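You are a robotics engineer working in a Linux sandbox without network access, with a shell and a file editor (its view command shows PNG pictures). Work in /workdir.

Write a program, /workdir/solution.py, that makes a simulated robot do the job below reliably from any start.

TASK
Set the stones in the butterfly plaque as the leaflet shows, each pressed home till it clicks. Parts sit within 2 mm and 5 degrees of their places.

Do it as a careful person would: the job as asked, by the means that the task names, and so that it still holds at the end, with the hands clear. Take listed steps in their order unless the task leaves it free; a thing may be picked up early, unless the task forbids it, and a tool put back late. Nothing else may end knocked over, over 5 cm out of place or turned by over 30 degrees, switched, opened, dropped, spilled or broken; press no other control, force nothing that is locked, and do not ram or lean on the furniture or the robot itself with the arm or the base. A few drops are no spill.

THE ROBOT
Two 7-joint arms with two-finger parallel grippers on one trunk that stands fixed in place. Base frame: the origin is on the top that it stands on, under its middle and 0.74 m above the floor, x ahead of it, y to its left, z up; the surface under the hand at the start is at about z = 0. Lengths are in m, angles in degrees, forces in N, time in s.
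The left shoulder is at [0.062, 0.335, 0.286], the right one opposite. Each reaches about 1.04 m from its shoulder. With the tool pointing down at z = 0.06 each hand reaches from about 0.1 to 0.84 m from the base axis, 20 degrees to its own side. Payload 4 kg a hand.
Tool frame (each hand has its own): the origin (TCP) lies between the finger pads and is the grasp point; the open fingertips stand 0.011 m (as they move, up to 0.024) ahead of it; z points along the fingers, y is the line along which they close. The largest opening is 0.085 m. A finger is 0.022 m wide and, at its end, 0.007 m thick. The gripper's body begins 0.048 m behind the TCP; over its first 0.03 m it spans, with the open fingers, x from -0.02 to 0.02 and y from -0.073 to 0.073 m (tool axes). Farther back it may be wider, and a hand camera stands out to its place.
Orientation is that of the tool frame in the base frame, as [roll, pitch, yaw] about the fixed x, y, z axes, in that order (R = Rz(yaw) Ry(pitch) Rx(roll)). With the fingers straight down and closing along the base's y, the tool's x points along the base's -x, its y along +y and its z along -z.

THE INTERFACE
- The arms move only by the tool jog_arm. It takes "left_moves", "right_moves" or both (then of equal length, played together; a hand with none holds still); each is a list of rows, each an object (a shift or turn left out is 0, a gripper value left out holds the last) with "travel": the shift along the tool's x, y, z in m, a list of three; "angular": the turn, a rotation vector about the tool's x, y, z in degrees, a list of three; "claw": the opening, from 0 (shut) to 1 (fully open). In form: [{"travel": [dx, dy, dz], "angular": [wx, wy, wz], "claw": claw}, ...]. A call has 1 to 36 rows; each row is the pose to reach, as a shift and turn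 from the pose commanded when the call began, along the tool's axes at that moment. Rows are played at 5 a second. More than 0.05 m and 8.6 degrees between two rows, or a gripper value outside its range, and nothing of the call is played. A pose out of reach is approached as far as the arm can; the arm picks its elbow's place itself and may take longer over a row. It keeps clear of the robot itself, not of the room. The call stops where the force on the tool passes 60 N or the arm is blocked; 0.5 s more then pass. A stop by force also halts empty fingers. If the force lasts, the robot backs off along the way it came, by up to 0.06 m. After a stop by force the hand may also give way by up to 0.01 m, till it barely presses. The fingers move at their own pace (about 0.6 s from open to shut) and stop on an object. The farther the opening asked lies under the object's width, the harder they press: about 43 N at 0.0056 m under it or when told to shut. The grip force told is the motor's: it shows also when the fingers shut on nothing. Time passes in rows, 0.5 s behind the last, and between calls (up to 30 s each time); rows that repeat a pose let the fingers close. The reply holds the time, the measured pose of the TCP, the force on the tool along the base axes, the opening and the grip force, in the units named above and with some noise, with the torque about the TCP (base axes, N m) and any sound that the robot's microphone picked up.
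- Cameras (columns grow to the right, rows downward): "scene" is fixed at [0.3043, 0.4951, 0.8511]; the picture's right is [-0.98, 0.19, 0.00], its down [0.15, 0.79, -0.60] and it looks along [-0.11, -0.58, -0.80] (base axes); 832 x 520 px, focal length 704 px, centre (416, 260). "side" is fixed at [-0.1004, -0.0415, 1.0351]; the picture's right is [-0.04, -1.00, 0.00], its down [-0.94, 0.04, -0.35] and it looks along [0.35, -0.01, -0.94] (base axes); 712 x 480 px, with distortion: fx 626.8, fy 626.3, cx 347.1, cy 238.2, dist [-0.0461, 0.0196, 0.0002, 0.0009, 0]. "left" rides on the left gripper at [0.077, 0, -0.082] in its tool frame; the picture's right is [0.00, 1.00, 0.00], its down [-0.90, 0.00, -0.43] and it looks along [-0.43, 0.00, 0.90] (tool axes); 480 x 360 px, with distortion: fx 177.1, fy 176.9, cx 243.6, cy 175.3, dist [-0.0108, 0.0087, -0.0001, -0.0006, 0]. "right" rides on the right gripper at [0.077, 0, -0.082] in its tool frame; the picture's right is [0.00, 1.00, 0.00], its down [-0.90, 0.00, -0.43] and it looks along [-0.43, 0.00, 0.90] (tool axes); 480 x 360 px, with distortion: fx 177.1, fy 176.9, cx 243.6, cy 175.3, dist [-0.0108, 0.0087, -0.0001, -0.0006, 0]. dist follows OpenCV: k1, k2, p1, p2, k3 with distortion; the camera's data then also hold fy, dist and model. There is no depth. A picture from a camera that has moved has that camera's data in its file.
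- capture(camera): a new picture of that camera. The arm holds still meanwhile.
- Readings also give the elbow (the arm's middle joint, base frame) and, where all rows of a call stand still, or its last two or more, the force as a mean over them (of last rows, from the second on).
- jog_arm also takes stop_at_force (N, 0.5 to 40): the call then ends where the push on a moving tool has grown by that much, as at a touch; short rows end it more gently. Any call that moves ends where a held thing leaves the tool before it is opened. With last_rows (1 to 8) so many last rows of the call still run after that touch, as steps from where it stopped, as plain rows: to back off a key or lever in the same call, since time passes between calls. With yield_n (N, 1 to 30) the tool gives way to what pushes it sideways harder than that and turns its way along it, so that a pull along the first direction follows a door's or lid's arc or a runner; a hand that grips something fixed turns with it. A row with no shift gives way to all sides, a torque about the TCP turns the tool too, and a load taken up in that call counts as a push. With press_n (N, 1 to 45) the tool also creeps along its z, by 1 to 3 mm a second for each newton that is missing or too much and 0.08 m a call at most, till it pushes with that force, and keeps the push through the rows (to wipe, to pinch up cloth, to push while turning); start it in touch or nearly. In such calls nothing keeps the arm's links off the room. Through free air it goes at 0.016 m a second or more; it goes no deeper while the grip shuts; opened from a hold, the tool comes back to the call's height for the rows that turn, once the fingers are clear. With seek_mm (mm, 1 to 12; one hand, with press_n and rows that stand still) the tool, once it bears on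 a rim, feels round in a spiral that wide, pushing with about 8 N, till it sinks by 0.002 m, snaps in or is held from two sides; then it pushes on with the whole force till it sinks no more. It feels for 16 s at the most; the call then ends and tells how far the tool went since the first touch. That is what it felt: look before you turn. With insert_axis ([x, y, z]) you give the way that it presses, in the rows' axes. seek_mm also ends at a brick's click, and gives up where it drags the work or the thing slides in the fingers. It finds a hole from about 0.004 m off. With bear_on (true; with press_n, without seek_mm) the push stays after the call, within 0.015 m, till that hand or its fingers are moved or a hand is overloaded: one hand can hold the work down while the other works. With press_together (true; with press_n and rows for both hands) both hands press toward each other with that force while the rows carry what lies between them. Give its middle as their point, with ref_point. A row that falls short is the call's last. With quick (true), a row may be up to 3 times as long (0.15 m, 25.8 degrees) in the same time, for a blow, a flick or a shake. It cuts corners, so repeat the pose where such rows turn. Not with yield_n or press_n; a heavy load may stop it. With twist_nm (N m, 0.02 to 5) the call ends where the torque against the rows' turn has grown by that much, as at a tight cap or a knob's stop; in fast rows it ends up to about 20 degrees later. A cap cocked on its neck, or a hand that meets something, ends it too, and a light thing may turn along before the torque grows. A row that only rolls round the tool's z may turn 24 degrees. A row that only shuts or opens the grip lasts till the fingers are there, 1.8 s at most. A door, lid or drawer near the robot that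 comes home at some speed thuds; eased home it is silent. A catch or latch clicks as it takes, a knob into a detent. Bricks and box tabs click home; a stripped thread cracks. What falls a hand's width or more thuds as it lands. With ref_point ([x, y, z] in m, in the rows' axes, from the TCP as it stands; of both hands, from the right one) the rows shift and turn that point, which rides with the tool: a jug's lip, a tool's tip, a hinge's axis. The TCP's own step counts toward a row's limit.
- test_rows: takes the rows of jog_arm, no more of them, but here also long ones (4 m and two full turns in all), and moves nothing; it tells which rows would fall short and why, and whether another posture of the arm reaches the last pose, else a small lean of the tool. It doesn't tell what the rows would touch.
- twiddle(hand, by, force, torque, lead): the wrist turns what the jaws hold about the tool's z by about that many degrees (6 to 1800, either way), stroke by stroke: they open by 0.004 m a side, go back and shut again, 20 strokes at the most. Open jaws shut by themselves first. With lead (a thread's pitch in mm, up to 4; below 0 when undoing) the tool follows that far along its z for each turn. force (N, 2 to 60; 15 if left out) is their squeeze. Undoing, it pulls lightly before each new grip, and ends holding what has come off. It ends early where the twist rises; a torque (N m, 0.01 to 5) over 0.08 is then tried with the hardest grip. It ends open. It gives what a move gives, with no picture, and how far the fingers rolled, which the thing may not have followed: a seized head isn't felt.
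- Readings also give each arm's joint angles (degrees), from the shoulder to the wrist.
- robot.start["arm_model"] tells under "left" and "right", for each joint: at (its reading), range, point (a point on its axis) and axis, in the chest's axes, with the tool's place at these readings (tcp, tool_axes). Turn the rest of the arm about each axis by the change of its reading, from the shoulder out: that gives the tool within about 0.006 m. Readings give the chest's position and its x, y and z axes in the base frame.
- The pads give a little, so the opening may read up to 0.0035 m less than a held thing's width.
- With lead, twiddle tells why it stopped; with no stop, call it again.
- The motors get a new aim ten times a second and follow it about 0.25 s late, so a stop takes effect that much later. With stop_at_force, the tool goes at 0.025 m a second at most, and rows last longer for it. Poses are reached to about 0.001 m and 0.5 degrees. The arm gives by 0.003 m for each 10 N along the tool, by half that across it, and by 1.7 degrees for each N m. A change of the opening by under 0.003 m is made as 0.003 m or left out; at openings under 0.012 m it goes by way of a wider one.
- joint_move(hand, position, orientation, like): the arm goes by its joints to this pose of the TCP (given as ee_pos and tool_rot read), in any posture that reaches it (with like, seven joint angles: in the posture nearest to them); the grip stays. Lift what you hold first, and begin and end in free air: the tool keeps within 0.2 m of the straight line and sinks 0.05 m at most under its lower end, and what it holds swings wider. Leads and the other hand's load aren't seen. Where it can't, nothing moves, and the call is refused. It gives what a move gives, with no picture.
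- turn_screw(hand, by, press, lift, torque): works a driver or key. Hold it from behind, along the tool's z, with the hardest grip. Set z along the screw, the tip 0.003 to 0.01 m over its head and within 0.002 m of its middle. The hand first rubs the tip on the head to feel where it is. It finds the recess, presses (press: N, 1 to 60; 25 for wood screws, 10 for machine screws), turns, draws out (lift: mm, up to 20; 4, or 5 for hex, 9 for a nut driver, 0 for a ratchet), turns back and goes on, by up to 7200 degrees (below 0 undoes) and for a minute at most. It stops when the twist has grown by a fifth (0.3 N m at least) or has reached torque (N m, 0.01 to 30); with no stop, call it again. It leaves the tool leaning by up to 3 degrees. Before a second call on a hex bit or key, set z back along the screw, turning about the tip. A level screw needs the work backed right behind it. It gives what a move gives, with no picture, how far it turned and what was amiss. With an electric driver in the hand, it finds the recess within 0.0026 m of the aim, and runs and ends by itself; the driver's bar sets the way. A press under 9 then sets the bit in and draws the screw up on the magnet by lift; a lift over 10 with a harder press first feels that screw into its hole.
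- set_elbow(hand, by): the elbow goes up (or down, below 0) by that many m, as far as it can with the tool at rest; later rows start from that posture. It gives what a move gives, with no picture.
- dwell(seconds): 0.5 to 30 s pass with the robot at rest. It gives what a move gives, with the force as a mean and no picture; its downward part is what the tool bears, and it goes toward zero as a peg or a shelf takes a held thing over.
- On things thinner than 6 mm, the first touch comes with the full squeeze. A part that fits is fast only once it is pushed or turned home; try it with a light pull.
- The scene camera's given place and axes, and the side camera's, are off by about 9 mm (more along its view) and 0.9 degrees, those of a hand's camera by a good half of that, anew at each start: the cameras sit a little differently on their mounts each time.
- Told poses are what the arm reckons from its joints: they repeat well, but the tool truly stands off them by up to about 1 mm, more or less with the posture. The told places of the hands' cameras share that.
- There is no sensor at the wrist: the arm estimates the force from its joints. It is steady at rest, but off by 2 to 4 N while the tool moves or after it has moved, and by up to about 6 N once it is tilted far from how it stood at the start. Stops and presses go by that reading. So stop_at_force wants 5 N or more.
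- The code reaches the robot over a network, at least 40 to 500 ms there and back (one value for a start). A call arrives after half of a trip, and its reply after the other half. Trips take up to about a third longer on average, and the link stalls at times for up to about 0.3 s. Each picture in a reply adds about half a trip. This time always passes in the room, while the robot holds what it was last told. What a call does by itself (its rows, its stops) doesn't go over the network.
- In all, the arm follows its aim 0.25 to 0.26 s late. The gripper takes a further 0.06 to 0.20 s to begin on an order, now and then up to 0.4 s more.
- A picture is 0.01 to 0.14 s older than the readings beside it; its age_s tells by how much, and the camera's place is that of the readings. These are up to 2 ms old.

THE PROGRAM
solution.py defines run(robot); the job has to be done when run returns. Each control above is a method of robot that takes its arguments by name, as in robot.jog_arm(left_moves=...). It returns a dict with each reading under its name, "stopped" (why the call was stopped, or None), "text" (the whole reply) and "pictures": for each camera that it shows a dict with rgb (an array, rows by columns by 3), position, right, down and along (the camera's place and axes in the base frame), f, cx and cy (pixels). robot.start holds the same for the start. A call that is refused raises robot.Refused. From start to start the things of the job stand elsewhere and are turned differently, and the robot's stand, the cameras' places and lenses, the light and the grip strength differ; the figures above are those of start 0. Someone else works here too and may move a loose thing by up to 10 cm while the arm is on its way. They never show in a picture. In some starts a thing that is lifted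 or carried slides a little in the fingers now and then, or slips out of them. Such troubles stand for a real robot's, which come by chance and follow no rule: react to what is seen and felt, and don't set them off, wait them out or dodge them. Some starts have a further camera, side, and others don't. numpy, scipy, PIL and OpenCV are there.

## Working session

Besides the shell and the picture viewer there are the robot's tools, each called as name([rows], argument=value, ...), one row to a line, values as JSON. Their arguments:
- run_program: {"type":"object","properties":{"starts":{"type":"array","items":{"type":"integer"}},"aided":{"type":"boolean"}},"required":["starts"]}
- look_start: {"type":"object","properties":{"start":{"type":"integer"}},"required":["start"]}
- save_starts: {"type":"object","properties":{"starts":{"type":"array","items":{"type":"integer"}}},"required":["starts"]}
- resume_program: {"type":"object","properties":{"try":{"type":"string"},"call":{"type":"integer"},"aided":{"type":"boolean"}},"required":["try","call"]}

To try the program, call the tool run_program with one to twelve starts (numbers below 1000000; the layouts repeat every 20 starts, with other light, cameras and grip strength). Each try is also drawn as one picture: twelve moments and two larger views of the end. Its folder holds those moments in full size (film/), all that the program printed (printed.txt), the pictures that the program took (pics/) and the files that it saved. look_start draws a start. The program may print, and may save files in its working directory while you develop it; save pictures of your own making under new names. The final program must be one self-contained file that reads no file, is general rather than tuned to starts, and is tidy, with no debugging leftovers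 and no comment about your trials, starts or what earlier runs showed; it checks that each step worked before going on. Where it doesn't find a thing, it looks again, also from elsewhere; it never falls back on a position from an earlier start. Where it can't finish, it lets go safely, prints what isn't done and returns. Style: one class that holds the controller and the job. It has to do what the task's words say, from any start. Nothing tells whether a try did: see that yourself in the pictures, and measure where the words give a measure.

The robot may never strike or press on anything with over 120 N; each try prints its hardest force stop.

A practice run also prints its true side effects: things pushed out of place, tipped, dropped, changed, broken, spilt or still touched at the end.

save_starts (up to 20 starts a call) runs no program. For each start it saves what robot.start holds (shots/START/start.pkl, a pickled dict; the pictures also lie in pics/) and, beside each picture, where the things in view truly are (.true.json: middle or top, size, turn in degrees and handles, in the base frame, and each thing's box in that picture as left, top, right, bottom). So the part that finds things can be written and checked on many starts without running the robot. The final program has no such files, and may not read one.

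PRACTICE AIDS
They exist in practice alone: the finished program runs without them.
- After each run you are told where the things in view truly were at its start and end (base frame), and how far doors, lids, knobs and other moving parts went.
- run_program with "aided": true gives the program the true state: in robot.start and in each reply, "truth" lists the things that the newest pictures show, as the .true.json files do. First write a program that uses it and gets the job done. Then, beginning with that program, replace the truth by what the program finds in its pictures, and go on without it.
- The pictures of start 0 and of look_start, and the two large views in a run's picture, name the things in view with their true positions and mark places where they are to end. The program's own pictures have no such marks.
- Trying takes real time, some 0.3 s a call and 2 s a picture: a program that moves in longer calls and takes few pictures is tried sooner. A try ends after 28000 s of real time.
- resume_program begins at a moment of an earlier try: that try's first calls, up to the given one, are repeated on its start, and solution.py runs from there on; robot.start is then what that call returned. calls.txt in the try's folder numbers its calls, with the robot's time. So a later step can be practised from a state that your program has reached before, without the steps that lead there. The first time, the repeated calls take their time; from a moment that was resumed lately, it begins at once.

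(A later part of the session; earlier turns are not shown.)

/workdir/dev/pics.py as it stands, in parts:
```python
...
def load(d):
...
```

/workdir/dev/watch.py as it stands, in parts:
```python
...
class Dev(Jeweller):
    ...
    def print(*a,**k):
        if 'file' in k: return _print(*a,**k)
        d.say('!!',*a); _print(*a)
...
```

```bash
cd /workdir && cat src/f_hold.py src/c_tongs.py
```

```text
    # ------------------------------------------------------------ picking up and putting down

    def can_descend(self, hand, joints, tool, opening, bodies):
        """Whether the hand can go straight down to the pose from the posture above it."""
        path = slide(self.arms[hand], joints, tool)
        return (path is not None and self.arm_room(hand, path).min() > 0.008
                and hand_room(raised(tool, np.linspace(0, APPROACH, 10)), opening, bodies).min() > 0.0014)

    def ways_to_pick(self, stone, grips, widths, costs):
        """Yields the clear ways of taking the stone with one of the grips, the cheapest first."""
        bodies, tools, gaps = self.obstacles(but=stone), stone.pose @ grips, (0.008, 0.005, 0.002)
        costs = costs[..., None] + [0, 0.5, 6] + self.chance((len(grips), 1, 1))
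        for width, (i, gap) in product(np.unique(widths.round(3)), enumerate(gaps)):
            part = (widths.round(3) == width)[:, None] & np.isfinite(costs[..., i])
            closing = pose((tip_reach(width) - tip_reach(width + gap)) * Z)
            room = hand_room(tools[part] @ closing, width + gap, bodies)
            costs[part, i] += np.where(room > 0.0015, ((0.004 - room).clip(0) / 0.003) ** 2, np.inf)
        turns = np.flatnonzero(np.isfinite(costs.min(axis=(1, 2))))
        offsets, choices = np.divmod(costs.reshape(len(grips), -1)[turns].argmin(axis=1), len(gaps))
        above = raised(tools[turns, offsets], APPROACH)
        cost = costs[turns, offsets, choices] + np.where(hand_room(above, PEEK, bodies) > 0.004, 0, np.inf)
        ways = []
        for hand in HANDS:
            joints, effort = self.reachable(hand, above)
            ways += [Record(hand=hand, joints=joints[i], grip=grips[turns[i], offsets[i]], width=widths[turns[i]],
                            opening=widths[turns[i]] + gaps[choices[i]], cost=cost[i] + 0.25 * effort[i])
                     for i in np.flatnonzero(np.isfinite(cost + effort))]
        for way in sorted(ways, key=lambda way: way.cost):
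            if self.can_descend(way.hand, way.joints, stone.pose @ way.grip, way.opening, bodies):
                yield way

    def descend(self, goal, slack):
        """Goes down to the goal, stopping at a touch, and makes sure that the hand came within the slack of it."""
        self.jog(goal, stride=0.004, stop_at_force=8)
        miss = length(self.tool()[:3, 3] - goal[:3, 3])
        if miss > slack:
            raise RuntimeError("the hand came down %.1f mm off its goal; %s"
                               % (miss / MM, self.reply["stopped"] or "nothing stopped it"))

    def is_holding(self):
        return self.held is not None and self.opening() > 0.012

    def check_hold(self):
        if abs(self.opening() - self.held.width + 0.0003) > 0.002:
            raise RuntimeError("the %s stone is not square between the fingers" % self.held.kind)

    def pick(self, stone, way):
        """Takes the stone, after a last look from above it."""
        self.use(way.hand)
        self.set_opening(PEEK)
        self.travel(raised(stone.pose @ way.grip, APPROACH), way.joints)
        found, score = locate(stone, self.look(), level_grid([0.003] * 2, GRAIN).reshape(-1, 3))
        if score >= 0.05:
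            stone.pose = found
        elif self.mishaps < 4:
            raise RuntimeError("the %s stone can't be made out under the hand" % stone.kind)
        self.move(raised(stone.pose @ way.grip, APPROACH - 0.008), way.opening)
        self.descend(stone.pose @ way.grip, 0.0025)
        self.set_opening(0)
        if self.opening() < 0.012 or self.opening() > way.width + 0.003:
            raise RuntimeError("the grip on the %s stone reads %.0f mm" % (stone.kind, self.opening() / MM))
        stone.grip, stone.width = way.grip.copy(), way.width
        miss = np.linalg.inv(stone.pose @ way.grip) @ self.tool()
        stone.grip[:3, 3] += way.grip[:3, :3] @ (miss[:3, 3] * [1, 0, 1])
        self.held = stone
        self.move(raised(self.aim(), APPROACH))

    def free_spots(self, stone):
        """Places on the mat or on a board's felt with room all round, the best first, and what speaks against each."""
        spots = level_grid((0.14, 0.34), 0.02).reshape(-1, 3) + self.block[:3, 3] * [1, 1, 0]
        spots[:, 2] = level_under(spots, self.floors())
        spots = spots[spots[:, 2] < BLOCK_TOP]
        cost = length(spots - stone.pose[:3, 3]) + 0.4 * (stone.kind == np.where(spots[:, 2] > 0, "white", "black"))
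        tall = [body for body in self.furniture()[1:] if body.half[2] > 0.05]
        for bodies, height, least, wanted in (
                ([solid(board, [*BOARD_HALF, 1]) for board in self.boards], 0, 0.018, 0.03),
                ([solid(self.block, [*BLOCK_HALF, 1])], 0, 0.03, 0.07),
                (self.stones(), 0.008, 0.022, 0.05), (tall, 0.06, 0.05, 0.16)):
            distance = np.min([np.abs(distance_to(body, spots + height * Z)) for body in bodies] + [cost + 1], axis=0)
            cost += np.where(distance > least, 2 * ((wanted - distance) / (wanted - least)).clip(0) ** 2, np.inf)
        cost += self.chance(len(spots))
        best = np.argsort(cost)[:np.isfinite(cost).sum()]
        return spots[best], cost[best]

    def retaking_costs(self, kind, rotation, spots):
        """What it will take to pick up a stone let go at the spots, so rotated and then turned to each of HEADINGS."""
        tools = pose(spots[:, None] + (0.031 + APPROACH) * Z, downward(HEADINGS)).reshape(-1, 4, 4)
        effort = np.min([self.reachable(hand, tools)[1] for hand in HANDS], axis=0)
        effort += 400 * (0.025 - hand_room(tools, PEEK, self.furniture())).clip(0)
        effort = effort.clip(0, 15).reshape(len(spots), -1)
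        x, y, _ = rotation[:, 2 if tilt_of(rotation) > 45 else 0]
        angles = np.arange(0, 360, 360 if tilt_of(rotation) > 45 else SYMMETRY.get(kind, 30))
        steps = np.round((np.degrees(np.arctan2(y, x)) + angles) / 30).astype(int)
        return np.min([np.roll(effort, -step, axis=1) for step in steps], axis=0)

    def resting_place(self, stone):
        """Where to let go of the held stone, as nearly upright as the grip allows: pose, posture above it, ground."""
        lean, height, _ = (part[0, 0] for part in releases(stone.kind, stone.grip[None, None], [stone.width]))
        rotations = downward(HEADINGS, lean) @ stone.grip[:3, :3].T
        turned = pose(rotations @ stone.grip[:3, 3] * [1, 1, 0] + height * Z, downward(HEADINGS, lean))
        opening, bodies = stone.width + 0.01, self.obstacles()
        all_spots, all_costs = self.free_spots(stone)
        for first in range(0, len(all_spots), 40):
            spots, cost = all_spots[first:first + 40], all_costs[first:first + 40]
            tools = shifted(turned, spots[:, None]).reshape(-1, 4, 4)
            joints, effort = self.reachable(self.hand, raised(tools, APPROACH))
            cost = (cost[:, None] + 0.3 * self.retaking_costs(stone.kind, rotations[0], spots)).ravel()
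            cost += np.where(hand_room(tools, opening, bodies) > 0.0014, 0.25 * effort, np.inf)
            for i in np.argsort(cost)[:np.isfinite(cost).sum()]:
                if self.can_descend(self.hand, joints[i], tools[i], opening, bodies):
                    return tools[i], joints[i], spots[i // len(HEADINGS), 2]
        raise RuntimeError("no free spot for the %s stone" % stone.kind)

    def put_down(self):
        stone = self.held
        tool, joints, ground = self.resting_place(stone)
        self.travel(raised(tool, APPROACH), joints)
        self.descend(tool, 0.012)
        stone.pose = self.tool() @ np.linalg.inv(stone.grip)
        stone.pose[2, 3] = ground + 0.009
        stone.expected = None if stone.doubtful else 90 * (tilt_of(stone.pose) > 45)
        self.let_go()

    def loosen(self):
        """Opens the fingers a little, and makes sure that they have let go."""
        before = self.opening()
        for _ in range(3):
            self.set_opening(before + 0.009)
            if self.opening() > min(before + 0.002, 0.03):
                break
        self.held = None

    def let_go(self):
        """Loosens the fingers, draws the hand up out of the way, and opens them wide."""
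        self.loosen()
        if self.tool()[2, 3] < 0.1:
            self.move(raised(self.aim(), APPROACH))
        if hand_room(self.tool()[None], WIDEST, self.obstacles())[0] < 0.004:
            self.park()
        self.set_opening(WIDEST)

    # ------------------------------------------------------------ setting a stone

    def way_to_seat(self, way):
        """How best to turn the next stone, picked that way, in its setting; None if no way is clear."""
        seat = self.seat(self.done)
        turns = pose(rotation=about(Z, np.arange(0, 360, SYMMETRY.get(seat.kind, 15))))
        tools, bodies = seat.pose @ turns @ way.grip, self.furniture() + self.stones()
        joints, effort = self.reachable(way.hand, raised(tools, APPROACH), way.joints)
        outward = length((placed(tools, CAMERA_MOUNT[None])[:, 0] - self.plaque[:3, 3])[:, :2])
        cost = (0.25 * effort + 0.2 * np.abs(joints - way.joints).max(axis=1) + 8 * outward + self.chance(len(tools))
                + ((0.006 - hand_room(tools, way.width + 0.009, self.stones())).clip(0) / 0.003) ** 2)
        for i in np.argsort(cost)[:np.isfinite(cost).sum()]:
            if self.can_descend(way.hand, joints[i], tools[i], way.width + 0.009, bodies):
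                return Record(picking=way, turn=turns[i], joints=joints[i], cost=way.cost + cost[i])
        return None

    def take_aim(self):
        """Finds the plaque anew, in a picture from just over the setting."""
        view = self.look()
        self.held.pose = self.tool() @ np.linalg.inv(self.held.grip)
        fit = fit_outline([view], brightness, plaque_outline, self.plaque, (6, 4, 3, 2),
                          self.stones() + [stone_solid(self.held)], heave=MM)
        if fit.share < 0.4 or fit.count < 25:
            raise RuntimeError("the plaque is not where it was")
        self.place_plaque(fit.frame)

    def touch(self, home):
        """Lowers the tool toward the pose till it touches, and tells how far above the pose that is."""
        self.move(shifted(home, 0.008 * Z))
        self.send(shifted(home, np.outer(np.arange(7, -4, -1) * MM, Z)), stop_at_force=6)
        return self.tool()[2, 3] - home[2, 3]

    def rock(self):
        """Turns an oval to and fro under a light push, so that the rim sets it straight between the pads."""
        stone = shifted(self.tool() @ np.linalg.inv(self.held.grip), -0.002 * Z)
        angles = OVAL_PLAY * np.array([0, 1, 1, 1, 0, -1, -1, -1] * 3 + [0, 0, 0])
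        self.send(stone @ pose(rotation=about(Z, angles)) @ self.held.grip)

    def press(self):
        """Pushes down harder and harder till the stone clicks, then eases off; tells how far the tool sank."""
        rest, height = self.force()[2], self.tool()[2, 3]
        for _ in range(14):
            if self.clicked or self.force()[2] - rest > 47 or not self.send(shifted(self.aim(), -0.0025 * Z)[None]):
                break
        self.jog(shifted(self.tool(), -0.0012 * Z))
        return height - self.tool()[2, 3]

    def insert(self, way):
        """Feels the held stone into its setting and presses it; tells whether it went in."""
        self.clicked = False
        self.travel(raised(self.seat(self.done).pose @ way.turn @ self.held.grip, APPROACH), way.joints)
        self.move(raised(self.aim(), 0.013 - APPROACH))
        self.check_hold()
        self.take_aim()
        home, heights, pushes = self.seat(self.done).pose @ way.turn @ self.held.grip, [], 0
        for x, y in NUDGES:
            self.check_hold()
            self.touch(home @ pose([x * MM, y * MM, 0]))
            if self.held.kind == "orange" and not self.clicked:
                self.rock()
            heights.append(self.tool()[2, 3] - home[2, 3])
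            if self.clicked or self.is_holding() and heights[-1] < max(ENTERED, max(heights) - 0.002):
                pushes += 1
                if self.press() > 0.0014 or self.clicked:
                    return True
            self.move(shifted(self.tool(), 0.007 * Z))
            if pushes == 3:
                break
        self.move(raised(home, APPROACH))
        return False

    def press_on_top(self):
        """Presses a stone home with the shut fingertips, after it has slid up between the pads."""
        seat = self.seat(self.done)
        self.held.pose = seat.pose
        self.loosen()
        self.move(raised(self.aim(), 0.025))
        self.set_opening(0)
        if self.touch(pose(seat.pose[:3, 3] + (STONE_HEIGHT / 2 + tip_reach(0)) * Z, self.aim()[:3, :3])) < ENTERED:
            self.press()
        if not self.clicked:
            raise RuntimeError("the %s stone lies on its setting and does not click" % seat.kind)


# ---------------------------------------------------------------- ways to hold a stone

def tilt_of(rotations):
    return np.degrees(np.arccos(rotations[..., 2, 2].clip(-1, 1)))


def pairs(one, other):
    return np.array(list(product(one, other)), float).T


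def grips_of(stone, turns, asides, depths):
    """Tool poses in the stone's frame, and the widths there, for each turn of the tool and each offset.

    The fingertips pass the stone's middle by the depth, and the pads stand aside of it.
    """
    spans = MESHES[stone.kind].corners @ turns[..., 1].T
    widths = np.ptp(spans, axis=0)
    aside, depth = pairs(asides, depths)
    local = np.broadcast_arrays(aside, spans.max(axis=0)[:, None] - widths[:, None] / 2,
                                depth - tip_reach(widths)[:, None])
    return pose(np.stack(local, -1) @ np.swapaxes(turns, 1, 2), turns[:, None]), widths


def upright_grips(stone):
    """Grips from straight above that leave the foot of the stone free for its setting."""
    turns = downward(np.arange(0, 360, SYMMETRY.get(stone.kind, 15)))
    asides = np.arange(-6, 6.1, 1.5) * MM
    grips, widths = grips_of(stone, turns, asides, [STONE_HEIGHT / 2 - FREE_FOOT])
    return grips, widths, np.tile((asides / 0.004) ** 2, (len(turns), 1))


def hold_costs(kind, turns, asides, depths):
    """What speaks against each grip: that the pads touch the stone askew, over little of it, or at their rims."""
    points, (aside, depth) = MESHES[kind].corners @ turns, pairs(asides, depths)
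    margins, shares, middles = [], [], []
    for side in (1, -1):
        touched = np.take_along_axis(points, np.argsort(side * points[..., 1:2], axis=1)[:, :36], axis=1)
        gap = np.abs(touched[..., 1:2] - touched[:, :1, 1:2])
        weight = np.exp(-gap / 0.0002) / np.exp(-gap / 0.0002).sum(axis=1, keepdims=True)
        inside = np.minimum(PAD_HALF - np.abs(touched[..., :1] - aside), depth - touched[..., 2:])
        margins.append((inside - 10 * gap).max(axis=1))
        shares.append((weight * (inside > 0.0012)).sum(axis=1))
        middles.append((weight * touched).sum(axis=1))
    skew = length(unit(middles[0] - middles[1])[:, None, ::2])
    margin = np.min(margins, axis=0) / MM - 5 * skew
    cost = 3 * np.exp(-4 * np.min(shares, axis=0)) + 12 * skew + 4 * np.exp(-margin.clip(0) ** 2 / 4)
    return np.where((margin > 0.7) & (skew < 0.45), cost + 0.3 * (aside / 0.008) ** 2, np.inf)


def turning_grips(stone):
    """Grips to move a stone with: square on its wall or, at a cost, level across it any way."""
    rotation = stone.pose[:3, :3]
    square = downward(*pairs(range(0, 360, 90 if stone.kind in SYMMETRY else 15), np.arange(-180, 180, 7.5)))
    x, y, _ = rotation[:, 2 if np.abs(rotation[2, 2]) < 0.99 else 0]
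    level = rotation.T @ downward(*pairs(np.degrees(np.arctan2(y, x)) + np.arange(0, 360, 15), LEANS[::2] + 7.5))
    turns = np.concatenate([square, level])
    lean, slope, upward = (rotation[2] @ turns).T
    keep = (lean > -0.62) & (np.abs(slope) < (0.53 if stone.kind in SYMMETRY else 0.3)) & (upward < -0.48)
    awkward = 4 * slope ** 2 + 0.4 * lean ** 2 + 1.5 * (np.arange(len(turns)) >= len(square))
    offsets = np.arange(-8, 8.1, 1.6) * MM, np.arange(-1.5, 7.6, 1) * MM
    return *grips_of(stone, turns[keep], *offsets), hold_costs(stone.kind, turns[keep], *offsets) + awkward[keep, None]


def releases(kind, grips, widths):
    """For each grip: the best lean to let go with, the TCP's height over the ground then, and the cost."""
    tools = downward(0, LEANS)
    stones = tools @ np.swapaxes(grips[:, :1, :3, :3], -1, -2)
    rise = stones[:, None, :, 2] @ grips[..., :3, 3, None] + depth_of(kind, stones)[:, None, :, None]
    fingers = np.array([(balls[:, 3] - tools[:, 2] @ balls[:, :3].T).max(axis=1) for balls in map(hand_balls, widths)])
    drop = (fingers[:, None] + 0.0016 - rise[..., 0]).clip(0.0005)
    tilt = tilt_of(stones)
    cost = np.interp(tilt, *np.transpose(TILT_COSTS)) + 0.4 * (LEANS / 60) ** 2
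    if kind == "orange":
        cost += 3 * stones[..., 2, 0] ** 2
    cost = cost[:, None] + (drop / 0.003) ** 2
    best = cost.argmin(axis=-1)[..., None]
    return LEANS[best[..., 0]], *(np.take_along_axis(part, best, -1)[..., 0] for part in (rise[..., 0] + drop, cost))


def raised(tools, height):
    """The tool poses moved up as far as they can without going along the line on which the fingers close."""
    closing = tools[..., :3, 1]
    return shifted(tools, np.asarray(height)[..., None] * unit(Z - closing[..., 2:] * closing))
```

```bash
cd /workdir && cat src/c_stones.py; cat dev/recal.py dev/pics.py
```

```text
# ---------------------------------------------------------------- stones in pictures

def stone_mesh(kind):
    """The corners that a stone can rest on, and its edges, each with its middle, run and two faces."""
    ring = about(Z, np.arange(0, 360, 15))[:, :2, 0]
    if kind == "purple":
        ring = np.arctan(ring / np.abs(ring).max(axis=1, keepdims=True)) * 4 / np.pi
    wall, crown = (FACETED if kind == "purple" else DOMED)
    share, height = np.array([(0, 0)] + [(1, z) for z in np.linspace(0, wall, 5)] + crown + [(0, 16)]).T
    corners = np.dstack([share[:, None, None] * ring * STONE_HALF[kind],
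                         np.repeat(height[:, None] * MM - STONE_HEIGHT / 2, len(ring), axis=1)])
    beside = np.roll(corners, -1, axis=1)
    faces = unit(np.cross(beside[1:] - corners[:-1], corners[1:] - beside[:-1]))
    level = np.stack([corners[1:-1], beside[1:-1], faces[:-1], faces[1:]])
    rising = np.stack([corners[:-1], corners[1:], faces, np.roll(faces, 1, axis=1)])
    edges = np.concatenate([level, rising], axis=1).reshape(4, -1, 3)
    first, last, one, other = edges[:, (edges[2] * edges[3]).sum(axis=-1) < 0.999]
    corners[1, :, :2] *= 1 - 0.0016 / STONE_HALF[kind]
    corners[-2:, :, 2] = corners[-2, 0, 2] - 0.0002
    return Record(corners=corners[1:-1].reshape(-1, 3), middle=(first + last) / 2, run=last - first,
                  faces=np.stack([one, other]), sharp=(kind == "purple") | (one[:, 2] < -0.9))


MESHES = {kind: stone_mesh(kind) for kind in STONE_HALF}


def depth_of(kind, rotations):
    """How far under its centre the lowest point of a stone lies that is turned so."""
    return -(rotations[..., 2, :] @ MESHES[kind].corners.T).min(axis=-1)


def likeness(kind, tints):
    """From 0 to 1, how much the tints look like that kind of stone."""
    hue = tints[..., :2] - GREY
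    if kind in ("black", "white"):
        return (1.4 - length(hue) / 0.13).clip(0, 1)
    angle, least = STONE_HUES[kind]
    along, across = np.moveaxis(hue @ about(Z, angle)[:2, :2], -1, 0)
    return ((along - 1.5 * (np.abs(across) - 0.25 * along).clip(0) - least) / 0.2).clip(0, 1)


def edge_maps(view, kind, centre, blur):
    """The view round the centre, squared up to the line of sight, as maps of where edges run.

    There is a map for each of 32 ways that the stone's outline may face, and then one
    for each of 16 ways of an edge inside the outline.
    """
    eye = view.camera[:3, 3]
    ahead = unit(centre - eye)
    right = unit(np.cross(view.camera[:3, 1], ahead))
    axes = np.stack([right, np.cross(ahead, right), ahead], axis=1)
    pixels = project(view, centre + level_grid([PATCH * GRAIN] * 2, GRAIN) @ axes.T).astype(np.float32)
    tint = cv2.remap(view.tint, pixels, None, cv2.INTER_CUBIC)
    coarseness = 1 / float(length(pixels[PATCH + 1, PATCH] - pixels[PATCH, PATCH]).clip(0.15, 1))

    def slopes(image, spread):
        smooth = cv2.GaussianBlur(image, None, spread)
        return np.array(np.gradient(smooth, axis=(0, 1))) * 2.5 * np.hypot(spread, 0.8 * coarseness)

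    down, aside = slopes(tint, 0.7 * coarseness)
    doubled = ((down + 1j * aside) ** 2).sum(axis=-1)
    size, angle = np.sqrt(np.abs(doubled)).astype(np.float32), np.angle(doubled) / 2
    grid = np.dstack(np.meshgrid(*[np.arange(len(size))] * 2))
    step = np.dstack([np.sin(angle), np.cos(angle)])
    beside = np.array([cv2.remap(size, (grid + side * step).astype(np.float32), None, cv2.INTER_LINEAR)
                       for side in (0.8, -0.8, 2.2 * coarseness, -2.2 * coarseness)])
    crest = size >= beside[:2].max(axis=0)
    size = (size - beside[2:].mean(axis=0)).clip(0)
    strength = crest * size ** 2 / (size ** 2 + 0.06 ** 2)
    ways = np.arange(16) * np.pi / 16
    lines = strength[..., None] * np.cos(angle[..., None] - ways) ** 14
    lines = np.tanh(4 * blur / GRAIN * cv2.GaussianBlur(lines.astype(np.float32), None, blur / GRAIN))
    like = likeness(kind, tint).astype(np.float32)
    leaving = -np.moveaxis(slopes(like, 2.5), 0, -1) @ [np.cos(ways), np.sin(ways)]
    maps = [lines * (1 + 0.2 * side * leaving) - 0.2 for side in (1, -1)] + [0.7 * (lines - 0.3)]
    seen = cv2.remap(view.free, pixels, None, cv2.INTER_LINEAR)[..., None] > 0.99
    return Record(eye=eye, axes=axes, distance=length(centre - eye),
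                  maps=np.ascontiguousarray(np.concatenate(maps, axis=-1) * seen, np.float32).ravel())


def edge_scores(patch, kind, rotations, centres, shifts):
    """How well the stone's edges lie on those of a view, for each pose (rows) and further shift (columns)."""
    mesh = MESHES[kind]
    local = patch.axes.T @ rotations
    middle = (centres - patch.eye) @ patch.axes
    sight = unit(mesh.middle + middle[:, None] @ local)
    low, high = np.sort(-(mesh.faces[:, None] * sight).sum(axis=-1), axis=0)
    weight = np.where(low > 0, mesh.sharp * (5 * low - 0.5).clip(0, 1), high > 0)
    shown = np.argsort(-weight, axis=1)[:, :(weight > 0).sum(axis=1).max()]
    weight, inner = np.take_along_axis(weight, shown, 1), np.take_along_axis(low, shown, 1) > 0

    def flat(points):
        return (points[..., 0] + 1j * points[..., 1]) * patch.distance / points[..., 2] / GRAIN

    points, runs = (part[shown] @ np.swapaxes(local, 1, 2) for part in (mesh.middle, mesh.run))
    spots = flat(middle[:, None] + points)
    normals = 1j * (flat(middle[:, None] + points + runs) - spots)
    normals *= np.sign((normals * np.conj(spots - flat(middle)[:, None])).real)
    way = np.round(np.angle(normals) * 16 / np.pi).astype(int) % 32
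    moves = flat(middle.mean(axis=0) + shifts @ patch.axes) - flat(middle.mean(axis=0))

    def index(spots):
        return (48 * (np.round(spots.real) * (2 * PATCH + 1) + np.round(spots.imag))).astype(np.int32)

    cells = index(spots + PATCH * (1 + 1j)) + np.where(inner, 32 + way % 16, way).astype(np.int32)
    values = patch.maps.take(cells[..., None] + index(moves), mode="clip")
    weight = weight * np.abs(normals) * GRAIN / (np.pi * (STONE_HALF[kind].mean() + 0.009))
    return (weight[:, None].astype(np.float32) @ values)[:, 0]


def attitude(angles):
    """The rotation of a stone that is rolled about its own axis, tipped, and turned on the table."""
    return about(Z, angles[..., 0]) @ about(Y, angles[..., 1]) @ about(Z, angles[..., 2])


def resting_poses(kind):
    """Rows of (turn, tip, roll, whether it is propped up) for the ways that a stone can lie."""
    period = SYMMETRY.get(kind, 1)
    flat_side = 90 * (kind == "orange")
    rows = [(yaw, tip, 0, 0) for tip in (0, 180) for yaw in range(0, period, 10)]
    rows += [(yaw, tip, flat_side, 0) for tip in (90, 135) for yaw in range(0, 360, 15)]
    rows += [(yaw, tip, roll, 1) for tip in (35, 60, 112, 150) for yaw in range(0, 360, 24)
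             for roll in range(0, period, 30)]
    return np.array(rows, float)


def level_under(points, floors):
    """The height of what a stone would lie on at the points."""
    return np.max([(distance_to(floor, points * [1, 1, 0]) < 0) * floor.half[2] for floor in floors], axis=0)


def unlikeliness(kind, poses, propped, level, floors):
    """What speaks against the poses: sticking in something, or leaning or lying on nothing."""
    corners = placed(poses, MESHES[kind].corners)
    gap, carried = np.ones(len(poses)), level == 0
    for floor in floors:
        if floor.half[2] > level + 0.003:
            gap = np.minimum(gap, distance_to(floor, corners).min(axis=1).clip(level - floor.half[2] + 0.004))
        carried |= (floor.half[2] == level) & (distance_to(floor, poses[:, :3, 3] * [1, 1, 0]) < 0.003)
    return (propped * np.where(poses[:, 2, 2] < 0.5, 0.13, 0.03)
            + 0.15 * ((gap < -0.003) | ~carried | (propped > 0) & (gap > 0.0025)))


def refine_stone(kind, row, centre, level, patches):
    """Moves a stone's pose to where it scores best, by trial steps that get smaller."""
    random = np.random.default_rng(0)
    near = np.array(list(product((-1, 0, 1), repeat=3))) * MM
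    for spread in (1, 0.7, 0.5, 0.35):
        trial = row + spread * random.normal(size=(24, 4)) * [9, 7 * row[3], 12 * row[3] * (kind in SYMMETRY), 0]
        trial[0] = row
        trial[:, 1] = trial[:, 1].clip(25 * row[3])
        rotations = attitude(trial)
        scores = np.mean([edge_scores(patch, kind, rotations, np.tile(centre, (24, 1)), spread * near)
                          for patch in patches], axis=0)
        afloat = centre[2] + spread * near[:, 2] - (level + depth_of(kind, rotations))[:, None]
        scores -= 0.03 * (afloat / MM) ** 2
        best, shift = np.unravel_index(scores.argmax(), scores.shape)
        row, centre = trial[best], centre + spread * near[shift]
    return Record(kind=kind, pose=pose(centre, attitude(row)), row=row, level=level, score=scores.max())


def fit_stone(kind, guess, views, floors, expected=None):
    """The pose in which a stone near the guess best explains the edges in the views.

    Its score tells how well it does so, and its lead by how much better than any quite other pose.
    An expected tilt is favoured a little.
    """
    rows = resting_poses(kind)
    patches = [edge_maps(view, kind, guess, 0.7 * MM) for view in views]
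    shifts = level_grid([0.008] * 2, MM).reshape(-1, 3)
    rotations, found = attitude(rows), []
    for level in {0} | {floor.half[2] for floor in floors if distance_to(floor, guess * [1, 1, 0]) < 0.012}:
        centres = guess * [1, 1, 0] + np.outer(level + depth_of(kind, rotations), Z)
        scores = np.mean([edge_scores(patch, kind, rotations, centres, shifts) for patch in patches], axis=0)
        centres += shifts[scores.argmax(axis=1)]
        scores = scores.max(axis=1) - unlikeliness(kind, pose(centres, rotations), rows[:, 3], level, floors)
        found += zip(scores, rows, rotations[:, :, 2], centres, [level] * len(rows))
    found.sort(key=lambda entry: -entry[0])
    middle = found[0][3]
    patches = [edge_maps(view, kind, middle, 0.45 * MM) for view in views]
    tried, fits = [], []
    for _, row, axis, centre, level in found:
        if len(tried) == 8 or length(centre - middle) > 0.008 or any(
                (row[3], level) == sort and axis @ other > 0.85 for sort, other in tried):
            continue
        tried.append(((row[3], level), axis))
        fits.append(refine_stone(kind, row, centre, level, patches))
        fits[-1].score -= unlikeliness(kind, fits[-1].pose[None], row[3], level, floors)[0]
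        fits[-1].score += 0.05 * (expected is not None and abs(row[1] - expected) < 20)
    best = max(fits, key=lambda fit: fit.score)
    best.lead = best.score - max([fit.score for fit in fits if fit.pose[:3, 2] @ best.pose[:3, 2] < 0.91] + [0])
    return best


def locate(stone, view, shifts, twists=(0,)):
    """The stone's pose, moved by the shift and the twist about its axis that suit the view best; and its score."""
    centre, rotations = stone.pose[:3, 3], stone.pose[:3, :3] @ about(Z, twists)
    patch = edge_maps(view, stone.kind, centre, 0.45 * MM)
    scores = edge_scores(patch, stone.kind, rotations, np.tile(centre, (len(twists), 1)), shifts)
    scores -= 0.01 * length(shifts) / MM + 0.002 * np.abs(twists)[:, None]
    twist, shift = np.unravel_index(scores.argmax(), scores.shape)
    return pose(centre + shifts[shift], rotations[twist]), scores.max()


def oval_twist(stone, views, bodies):
    """By how many degrees an upright oval stone is turned against its pose, from its outline in all the views.

    In each view the outline may besides be shifted and swollen a little.
    """
    share, height = np.array([(0.94, 0), (1, 0.8), (1, DOMED[0]), *DOMED[1]]).T
    ring = about(Z, np.arange(0, 360, 3))[..., 0] * [*STONE_HALF[stone.kind], 0]
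    surface = (share[:, None, None] * ring + (height[:, None, None] * MM - STONE_HEIGHT / 2) * Z).reshape(-1, 3)

    def shown(values, i, points):
        turned = placed(stone.pose, points @ turn(-values[0] * Z))
        return project(views[i], turned) + values[1 + 3 * i:3 + 3 * i]

    def edges_in(i, view):
        pixels = shown(values, i, surface)
        hull = cv2.convexHull(pixels.astype(np.float32), returnPoints=False)[:, 0]
        hull = np.r_[hull, hull[0]]
        reach = np.r_[0, length(np.diff(pixels[hull], axis=0)).cumsum()]
        points = np.stack([np.interp(np.arange(reach[-1]), reach, part) for part in surface[hull].T], -1)
        pixels = shown(values, i, points)
        across = square_to(np.gradient(pixels, axis=0), pixels - pixels.mean(axis=0))
        warmth = view.rgb[..., 0].astype(np.float32) - view.rgb[..., 2]
        pixels, steepness, seen = find_edges(view, warmth, pixels, across, radius)
        seen &= steepness > 0.25 * np.median(steepness)
        seen &= in_sight(view.camera[:3, 3], placed(stone.pose, points), bodies)
        return points[seen], pixels[seen], across[seen]

    def residuals(values):
        return np.concatenate([((shown(values, i, points) - pixels) * across).sum(axis=1) + values[3 + 3 * i]
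                               for i, (points, pixels, across) in enumerate(edges)]) / (0.3 * radius)

    values = np.zeros(1 + 3 * len(views))
    for radius in (2, 1.5, 1):
        edges = [edges_in(i, view) for i, view in enumerate(views)]
        values = best_fit(residuals, values, np.r_[0.2, [1.5, 1.5, 0.3] * len(views)])
    return np.degrees(values[0])


def shade_of(stone, views):
    """How light a colourless stone is, with some regard to the light on the ground round it."""
    centre, circle, shades = stone.pose[:3, 3], about(Z, np.arange(0, 360, 15))[..., 0], []
    for view in views:
        face = project(view, centre + 0.003 * Z + level_grid([0.004] * 2, MM).reshape(-1, 3))
        ring = project(view, centre + np.vstack([0.018 * circle, 0.026 * circle]))
        ground = sample(view.tint, ring[sample(view.free, ring) > 0.9])
        if len(ground) > 12 and sample(view.free, face).min() > 0.9:
            shades.append(np.percentile(sample(view.tint[..., 2], face), 25)
                          - 0.5 * np.median(ground[:, 2] - 0.3 * likeness("white", ground)))
    return np.median(shades) if shades else 0.0


def stone_signs(view, points):
    """How much it looks as if a stone of each hue, or a colourless one, lay at each point."""
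    ahead = unit(points - view.camera[:3, 3])
    right = unit(np.cross(view.camera[:3, 1], ahead))
    middle = project(view, points)
    steps = np.stack([project(view, points + MM * way) - middle for way in (right, np.cross(ahead, right))], 1)
    circle = about(Z, np.arange(0, 360, 30))[:, :2, 0]
    pixels = (middle[:, None] + np.vstack([4 * circle[::2], 14 * circle, 19 * circle]) @ steps).astype(np.float32)
    tint = np.concatenate([cv2.remap(view.tint, part, None, cv2.INTER_LINEAR, borderMode=cv2.BORDER_REPLICATE)
                           for part in np.array_split(pixels, 1 + len(pixels) // 30000)])
    inside, near, far = tint[:, :6], tint[:, 6:18], tint[:, 18:]
    signs = {kind: likeness(kind, inside).mean(axis=1) - np.sort(likeness(kind, far), axis=1)[:, -2]
             for kind in STONE_HUES}
    redder = inside.mean(axis=1) @ [1, -0.2, 0] - np.sort(far @ [1, -0.2, 0], axis=1)[:, -2]
    signs["orange"] = likeness("orange", inside).mean(axis=1) * np.tanh(redder / 0.15)
    contrast = np.sort(length((near - inside.mean(axis=1, keepdims=True)) * [2, 2, 1]), axis=1)[:, :3].mean(axis=1)
    signs["white"] = likeness("white", inside).mean(axis=1) * np.tanh(contrast / 0.3)
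    seen = sample(view.free, pixels[:, 6:18:3]).min(axis=1) > 0.5
    return np.array(list(signs.values())) * seen


def spot_stones(views, points, agreeing=3):
    """Stones as several views roughly show them at the points, the plainest first; black ones count as white."""
    signs = np.sort([stone_signs(view, points) for view in views], axis=0)[-agreeing:].mean(axis=0)
    signs[-1] -= signs[:-1].max(axis=0).clip(0)
    stones = []
    while signs.max() > 0.2:
        row, spot = np.unravel_index(signs.argmax(), signs.shape)
        kind = [*STONE_HUES, "white"][row]
        weights = (signs[row] - 0.6 * signs.max()).clip(0) * (length((points - points[spot])[:, :2]) < 0.011)
        centre = np.r_[weights @ points[:, :2] / weights.sum(), points[spot, 2]]
        stones.append(Record(kind=kind, pose=pose(centre), credit=signs.max(),
                             expected=None, measured=False, doubtful=False))
        signs[:, length((points - centre)[:, :2]) < STONE_HALF[kind].max() + 0.007] = 0
    return stones
"""redo the calibration of a run offline from its pictures"""
import sys; sys.path[:0]=['/workdir','/workdir/dev']
from solution import *
import solution as S
from pics import load,sheet
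np.set_printoptions(suppress=True,precision=1,linewidth=200)
NOM=pose(CAMERA_MOUNT,Rotation.from_euler('xyz',[-25.46,0,90],degrees=True).as_matrix())
def mk(p,mount=np.zeros(6),opening=WIDEST,margin=16):
    j=p['j']; rgb=cv2.imread(p['png'])[...,::-1].copy()
    told=pose(j['position'],Rotation.from_matrix(np.array([j['right'],j['down'],j['along']]).T).as_matrix())
    v=Record(hand=p['hand'],told=told,camera=mounted(told,mount),rgb=rgb,tint=tints(rgb),focal=np.array([j['f'],j.get('fy',j['f'])]),centre=np.array([j['cx'],j['cy']]),dist=np.array(j.get('dist',np.zeros(5)),float))
    v.free=free_pixels(v,told@np.linalg.inv(NOM),opening,margin); return v
def groups(P):
    """(overview picture, [calibration pictures]) for each hand"""
    out=[]; i=0
    while P[i]['j']['position'][2]>.3: i+=1
    for k in range(2):
        h=P[i]['hand']; g=[]
        while P[i]['hand']==h and len(g)<6 and P[i]['j']['position'][2]<.3: g.append(P[i]); i+=1
        out.append(g)
    return out
def first_plaque(P):
    ov=[p for p in P[:3] if p['j']['position'][2]>.3][-1]; v=mk(ov); v.tint-=np.median(v.tint[60:200,60:420],axis=(0,1)); return find_plaque(v)
def say(fit): return 'xy %s yaw %.1f mount %s %s share %.2f n %d'%(fit.frame[:2,3]*1e3,np.degrees(np.arctan2(fit.frame[1,0],fit.frame[0,0])),fit.mount[:3]*1e3,fit.mount[3:]*1e3,fit.share,fit.count)
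if __name__=='__main__':
  for d in sys.argv[1:]:
    P=load(d); frame=first_plaque(P); print(d,'overview',frame[:2,3]*1e3)
    for g in groups(P):
        views,mount=[],np.zeros(6)
        for p in g:
            views.append(mk(p,mount)); fit=fit_outline(views,brightness,plaque_outline,frame,(10,7,4,3,2) if len(views)<4 else (4,3,2),mount=mount); frame,mount=fit.frame,fit.mount
            print(' ',p['hand'],p['call'],say(fit))
import json,glob,cv2,numpy as np
def load(d):
    calls=[l.split() for l in open(d+'/calls.txt')]
    fs=sorted((f for f in glob.glob(d+'/pics/*.json') if not f.split('/')[-1].startswith('000')),key=lambda f:int(f.split('/')[-1].split('_')[0]))
    it=iter(fs); out=[]; t=0
    for c in calls:
        dt=float(c[1])-t; t=float(c[1])
        if c[3]=='capture':
            f=next(it); out.append(dict(call=int(c[0]),t=t,png=f[:-4]+'png',hand=f[:-5].split('_')[-1],j=json.load(open(f)),after=[]))
        elif out: out[-1]['after'].append(('J' if c[3]=='joint_move' else '')+'%.1f'%dt)
    return out
def sheet(ps,path,cols=3,scale=1):
    ims=[]
    for p in ps:
        im=cv2.imread(p['png']); cv2.putText(im,'%d %s'%(p['call'],p['hand']),(4,16),0,.55,(0,255,255),2); ims.append(cv2.resize(im,None,fx=scale,fy=scale,interpolation=cv2.INTER_AREA))
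    ims+=[ims[0]*0]*(-len(ims)%cols)
    cv2.imwrite(path,np.vstack([np.hstack(ims[i:i+cols]) for i in range(0,len(ims),cols)]))
```

```bash
cd /workdir && export OMP_NUM_THREADS=1 OPENBLAS_NUM_THREADS=1 && ls runs/034_start140 && cat runs/034_start140/printed.txt | tail -30 && cat > /tmp/l.py <<'E'
import sys; sys.path[:0]=['/workdir','/workdir/dev']
from pics import *
np.set_printoptions(suppress=True,precision=3,linewidth=200)
P=load('runs/034_start140')
for p in P:
    if p['call']>770: print(p['call'],p['hand'],np.array(p['j']['position']),np.array(p['j']['along']),' '.join(p['after']))
E
python /tmp/l.py
```

```text
calls.txt
film
film.png
pics
printed.txt
solution.py
Step 7: the right arm found no way
Not set: white
775 right [ 0.357 -0.309  0.137] [ 0.211 -0.37  -0.904] J7.7 1.5
778 right [ 0.427 -0.374  0.106] [-0.716 -0.001 -0.698] 2.4
780 right [ 0.456 -0.275  0.105] [-0.617 -0.362 -0.698] 2.7
782 right [ 0.376 -0.221  0.105] [-0.618 -0.362 -0.698] 4.2 4.8 1.5
786 right [ 0.367 -0.279  0.167] [ 0.01  -0.569 -0.823] 1.8 2.7 1.3 1.4 3.6 3.1 1.3 1.5 1.7 J5.9 1.5
798 right [ 0.356 -0.352  0.137] [ 0.212  0.372 -0.904] J7.6 1.5
801 right [ 0.426 -0.285  0.106] [-0.711 -0.007 -0.703] 2.4
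803 right [ 0.46  -0.383  0.104] [-0.624  0.353 -0.697] 10.4 2.1
806 right [ 0.458 -0.34   0.135] [-0.546  0.037 -0.837] 1.7 2.7 1.5 1.5 1.7 3.1 1.4 1.5 1.7 1.9
817 right [ 0.429 -0.331  0.106] [-0.712 -0.    -0.703] 3.1
819 right [ 0.362 -0.401  0.106] [-0.357  0.614 -0.704] 4.0
821 right [ 0.377 -0.226  0.105] [-0.616 -0.357 -0.702] 10.1 1.9
824 right [ 0.453 -0.296  0.136] [-0.502 -0.212 -0.838] 1.7 2.7 1.5 1.5 2.1 3.1 1.5 1.5 1.7 1.9
835 right [ 0.428 -0.331  0.105] [-0.711  0.003 -0.703] 3.2
837 right [ 0.362 -0.402  0.105] [-0.355  0.616 -0.703] 4.0
839 right [ 0.377 -0.226  0.105] [-0.618 -0.355 -0.702] 10.8 1.9
842 right [ 0.453 -0.297  0.135] [-0.498 -0.208 -0.842] 1.7 2.7 1.3 1.5 1.7 3.1 1.3 1.5 1.7 1.8
853 right [ 0.42  -0.301  0.106] [-0.615 -0.357 -0.703] 3.2
855 right [ 0.398 -0.397  0.106] [-0.618  0.355 -0.701] 4.0
857 right [ 0.324 -0.237  0.106] [-0.362 -0.617 -0.699] 10.3 1.9
860 right [ 0.436 -0.274  0.135] [-0.413 -0.357 -0.838] 1.8 2.7 1.2 1.5 1.9 3.1 1.3 1.5 1.7 1.8
871 right [ 0.419 -0.302  0.106] [-0.619 -0.356 -0.7  ] 3.2
873 right [ 0.398 -0.397  0.106] [-0.616  0.354 -0.704] 4.0
875 right [ 0.325 -0.237  0.105] [-0.361 -0.618 -0.698] 10.8 1.9
878 right [ 0.437 -0.271  0.135] [-0.405 -0.367 -0.838] 1.7 2.7 1.5 1.5 1.9 3.1 1.2 1.5 1.8 1.8
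889 right [ 0.419 -0.3    0.106] [-0.616 -0.362 -0.699] 3.2
891 right [ 0.398 -0.396  0.106] [-0.616  0.354 -0.704] 4.0
893 right [ 0.325 -0.236  0.106] [-0.355 -0.618 -0.701] 10.6 1.9
896 right [ 0.436 -0.269  0.137] [-0.402 -0.372 -0.837] 1.8 2.6 1.5 1.5 1.9 3.1 1.3 1.5 1.5 1.8
907 right [ 0.42  -0.302  0.105] [-0.618 -0.353 -0.703] 3.2
909 right [ 0.397 -0.397  0.105] [-0.613  0.358 -0.704] 4.0
911 right [ 0.324 -0.236  0.105] [-0.357 -0.615 -0.703] 10.3 1.9
914 right [ 0.436 -0.272  0.136] [-0.403 -0.364 -0.84 ] 1.7 2.7 1.3 1.5 1.9 3.1 1.3 1.5 1.7 1.8
925 right [ 0.42  -0.301  0.106] [-0.617 -0.362 -0.699] 3.2
927 right [ 0.397 -0.396  0.106] [-0.619  0.349 -0.703] 4.0
929 right [ 0.324 -0.238  0.106] [-0.357 -0.618 -0.701] 10.5 2.1
932 right [ 0.445 -0.285  0.136] [-0.466 -0.284 -0.838] 1.7 2.7 1.3 1.5 1.7 3.1 1.3 1.5 1.7 1.9
943 right [ 0.42  -0.301  0.106] [-0.617 -0.356 -0.702] 3.2
945 right [ 0.398 -0.397  0.106] [-0.622  0.354 -0.699] 4.0
947 right [ 0.325 -0.237  0.106] [-0.361 -0.616 -0.701] 11.4 2.3
950 right [ 0.447 -0.288  0.136] [-0.478 -0.262 -0.839] 1.8 2.7 1.4 1.5 1.7 3.1 1.4 1.4 1.7 1.9
961 right [ 0.42  -0.301  0.105] [-0.617 -0.359 -0.701] 3.2
963 right [ 0.399 -0.397  0.105] [-0.623  0.353 -0.698] 4.0
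965 right [ 0.325 -0.237  0.106] [-0.358 -0.619 -0.699] 10.7 2.1
968 right [ 0.446 -0.282  0.136] [-0.457 -0.297 -0.838] 1.8 2.6 1.6 1.4 1.7 3.1 1.3 1.5 1.7 1.8
979 right [ 0.42  -0.302  0.106] [-0.618 -0.36  -0.699] 3.2
981 right [ 0.398 -0.396  0.105] [-0.621  0.354 -0.7  ] 4.0
983 right [ 0.324 -0.237  0.106] [-0.355 -0.62  -0.7  ] 11.3 1.8
986 right [ 0.436 -0.27   0.136] [-0.404 -0.371 -0.837] 1.8 2.7 1.3 1.6 1.9 3.1 1.5 1.5 1.7 1.8
997 right [ 0.42  -0.302  0.106] [-0.614 -0.36  -0.702] 3.2
999 right [ 0.399 -0.397  0.105] [-0.616  0.354 -0.704] 4.1
1001 right [ 0.324 -0.237  0.105] [-0.351 -0.622 -0.7  ] 11.0 1.9
1004 right [ 0.436 -0.274  0.135] [-0.407 -0.358 -0.84 ] 1.7 2.7 1.3 1.5 1.9 3.0 1.3 1.5 1.7 1.9
1015 right [ 0.42  -0.302  0.106] [-0.619 -0.355 -0.701] 3.3
1017 right [ 0.398 -0.397  0.106] [-0.62   0.357 -0.698] 4.0
1019 right [ 0.325 -0.237  0.106] [-0.361 -0.615 -0.701] 10.9 1.9
1022 right [ 0.438 -0.271  0.135] [-0.412 -0.36  -0.837] 1.8 2.6 1.3 1.5 1.9 3.1 1.3 1.5 1.7 1.9
1033 right [ 0.419 -0.302  0.105] [-0.616 -0.356 -0.702] 3.2
1035 right [ 0.399 -0.397  0.105] [-0.619  0.354 -0.702] 4.0
1037 right [ 0.324 -0.237  0.105] [-0.358 -0.616 -0.702] 10.8 1.9
1040 right [ 0.437 -0.274  0.135] [-0.413 -0.352 -0.84 ] 1.7 2.7 1.5 1.5 2.1 3.1 1.3 1.5 1.7 3.5
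```

```bash
cd /workdir && export OMP_NUM_THREADS=1 OPENBLAS_NUM_THREADS=1 && sed -n 1,60p src/d_move.py && grep -n "def floors" -A8 src/d_move.py && grep -n "def mounted" -A8 src/*.py && grep -n "def mat_tint" -A12 src/*.py
```

```text
class Jeweller:
    """The controller of the two arms, and the job."""

    def __init__(self, robot):
        self.robot, self.reply = robot, robot.start
        self.troubles = (RuntimeError, ValueError, cv2.error, robot.Refused)
        self.arms = {hand: arm_model(robot.start, hand) for hand in HANDS}
        self.drift = {hand: np.zeros(3) for hand in HANDS}
        self.eye = {hand: self.told_eye(hand) for hand in HANDS}
        self.mount = {hand: np.zeros(6) for hand in HANDS}
        self.white = {hand: np.zeros(3, np.float32) for hand in HANDS}
        self.ordered = {hand: self.told(hand) for hand in HANDS}
        self.hand = "left"
        self.plaque = self.block = self.leaflet = self.held = None
        self.boards, self.loose, self.phantoms = [], [], []
        self.done = self.mishaps = 0
        self.clicked = False
        self.random = np.random.default_rng(0)

    # ------------------------------------------------------------ readings

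    def told(self, hand):
        rotation = Rotation.from_euler("xyz", self.reply[hand + "_tool_rot"], degrees=True)
        return pose(self.reply[hand + "_ee_pos"], rotation.as_matrix())

    def told_eye(self, hand):
        """Where the hand's camera is told to sit on the tool: it may be set forward or back along its view."""
        picture, tool = self.robot.start["pictures"][hand], self.told(hand)
        along = picture["along"] @ tool[:3, :3]
        shift = (placed(np.linalg.inv(tool), np.array([picture["position"]]))[0] - CAMERA_MOUNT) @ along
        return CAMERA_MOUNT + shift * along * (abs(shift) > MM)

    def tool(self):
        """The working hand's pose, in step with the place that its camera tells."""
        return shifted(self.told(self.hand), self.drift[self.hand])

    def joints(self, hand=None):
        return np.radians(self.reply[(hand or self.hand) + "_joint angles"])

    def opening(self):
        return self.reply[self.hand + "_opening"]

    def force(self):
        return np.array(self.reply[self.hand + "_ft_force"])

    # ------------------------------------------------------------ what is in the way

    def furniture(self):
        """The robot's stand, the table with what stands on it, and the bounds of the work space."""
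        bodies = [solid(pose([0, 0, -1]), [3, 3, 1]), slab(pose([-0.025, 0, 0]), [0.105, 0.05], 0.14),
                  solid(pose([-0.014, 0, 0.13], about(Y, -14.5)), [0.03, 0.03, 1], 0.03)]
        for arm in self.arms.values():
            x, y = arm.points[0, :2]
            bodies += [solid(pose([x, y, z]), [radius, radius, half], radius)
                       for z, half, radius in ((0, 0.08, 0.057), (0, 0.3, 0.05), (0.286, 0.07, 0.075))]
        if self.block is None:
            return bodies + [slab(pose([1.45, 0, 0]), [1, 3], 0.29), slab(pose(), [3, 3], 0.12)]
        x, y = self.block[:2, 3]
89:    def floors(self):
90-        """What a stone may lie on or lean against, besides the table."""
91-        return [slab(board, BOARD_HALF, BOARD_TOP) for board in self.boards] + [
92-            slab(self.block, BLOCK_HALF, (BLOCK_TOP + PLAQUE_TOP) / 2), slab(self.plaque, PLAQUE_HALF, RIM_TOP)]
93-
94-    def arm_balls(self, hand, joints):
95-        tools, points, _ = forward(self.arms[hand], joints)
96-        centres, radii = link_balls(points)
97-        balls = np.vstack([HAND_BALLS, [0, 0, -0.02, 0.06]])
src/c_see.py:5:def mounted(told, mount):
src/c_see.py-6-    """A camera's pose, corrected by the shift and the turn of its mount."""
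src/c_see.py-7-    return told @ pose(mount[:3], turn(mount[3:]))
src/c_see.py-8-
src/c_see.py-9-
src/c_see.py-10-def project(view, points, camera=None):
src/c_see.py-11-    camera = view.camera if camera is None else camera
src/c_see.py-12-    local = (points - camera[:3, 3]) @ camera[:3, :3]
src/c_see.py-13-    x, y = np.moveaxis(local[..., :2] / local[..., 2:].clip(0.005), -1, 0).clip(-2.5, 2.5)
src/c_see.py:68:def mat_tint(view, block):
src/c_see.py-69-    """The tint of the mat, which covers most of the table before and behind the block."""
src/c_see.py-70-    grid = level_grid((0.14, 0.145), 0.005).reshape(-1, 3)
src/c_see.py-71-    points = placed(block, grid[np.abs(grid[:, 0]) > BLOCK_HALF[0] + 0.012])
src/c_see.py-72-    pixels = project(view, points)
src/c_see.py-73-    seen = (sample(view.free, pixels) > 0.9) & in_sight(view.camera[:3, 3], points, [slab(block, BLOCK_HALF, RIM_TOP)])
src/c_see.py-74-    return np.median(sample(tints(view.rgb), pixels[seen]), axis=0)
src/c_see.py-75-
src/c_see.py-76-
src/c_see.py-77-def level_grid(half, step):
src/c_see.py-78-    """Points of a level grid round the origin, rows along x and columns along y."""
src/c_see.py-79-    x, y = (step * np.arange(-count, count + 1) for count in np.round(np.divide(half, step)))
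src/c_see.py-80-    return np.stack(np.broadcast_arrays(x[:, None], y, 0), -1)
```

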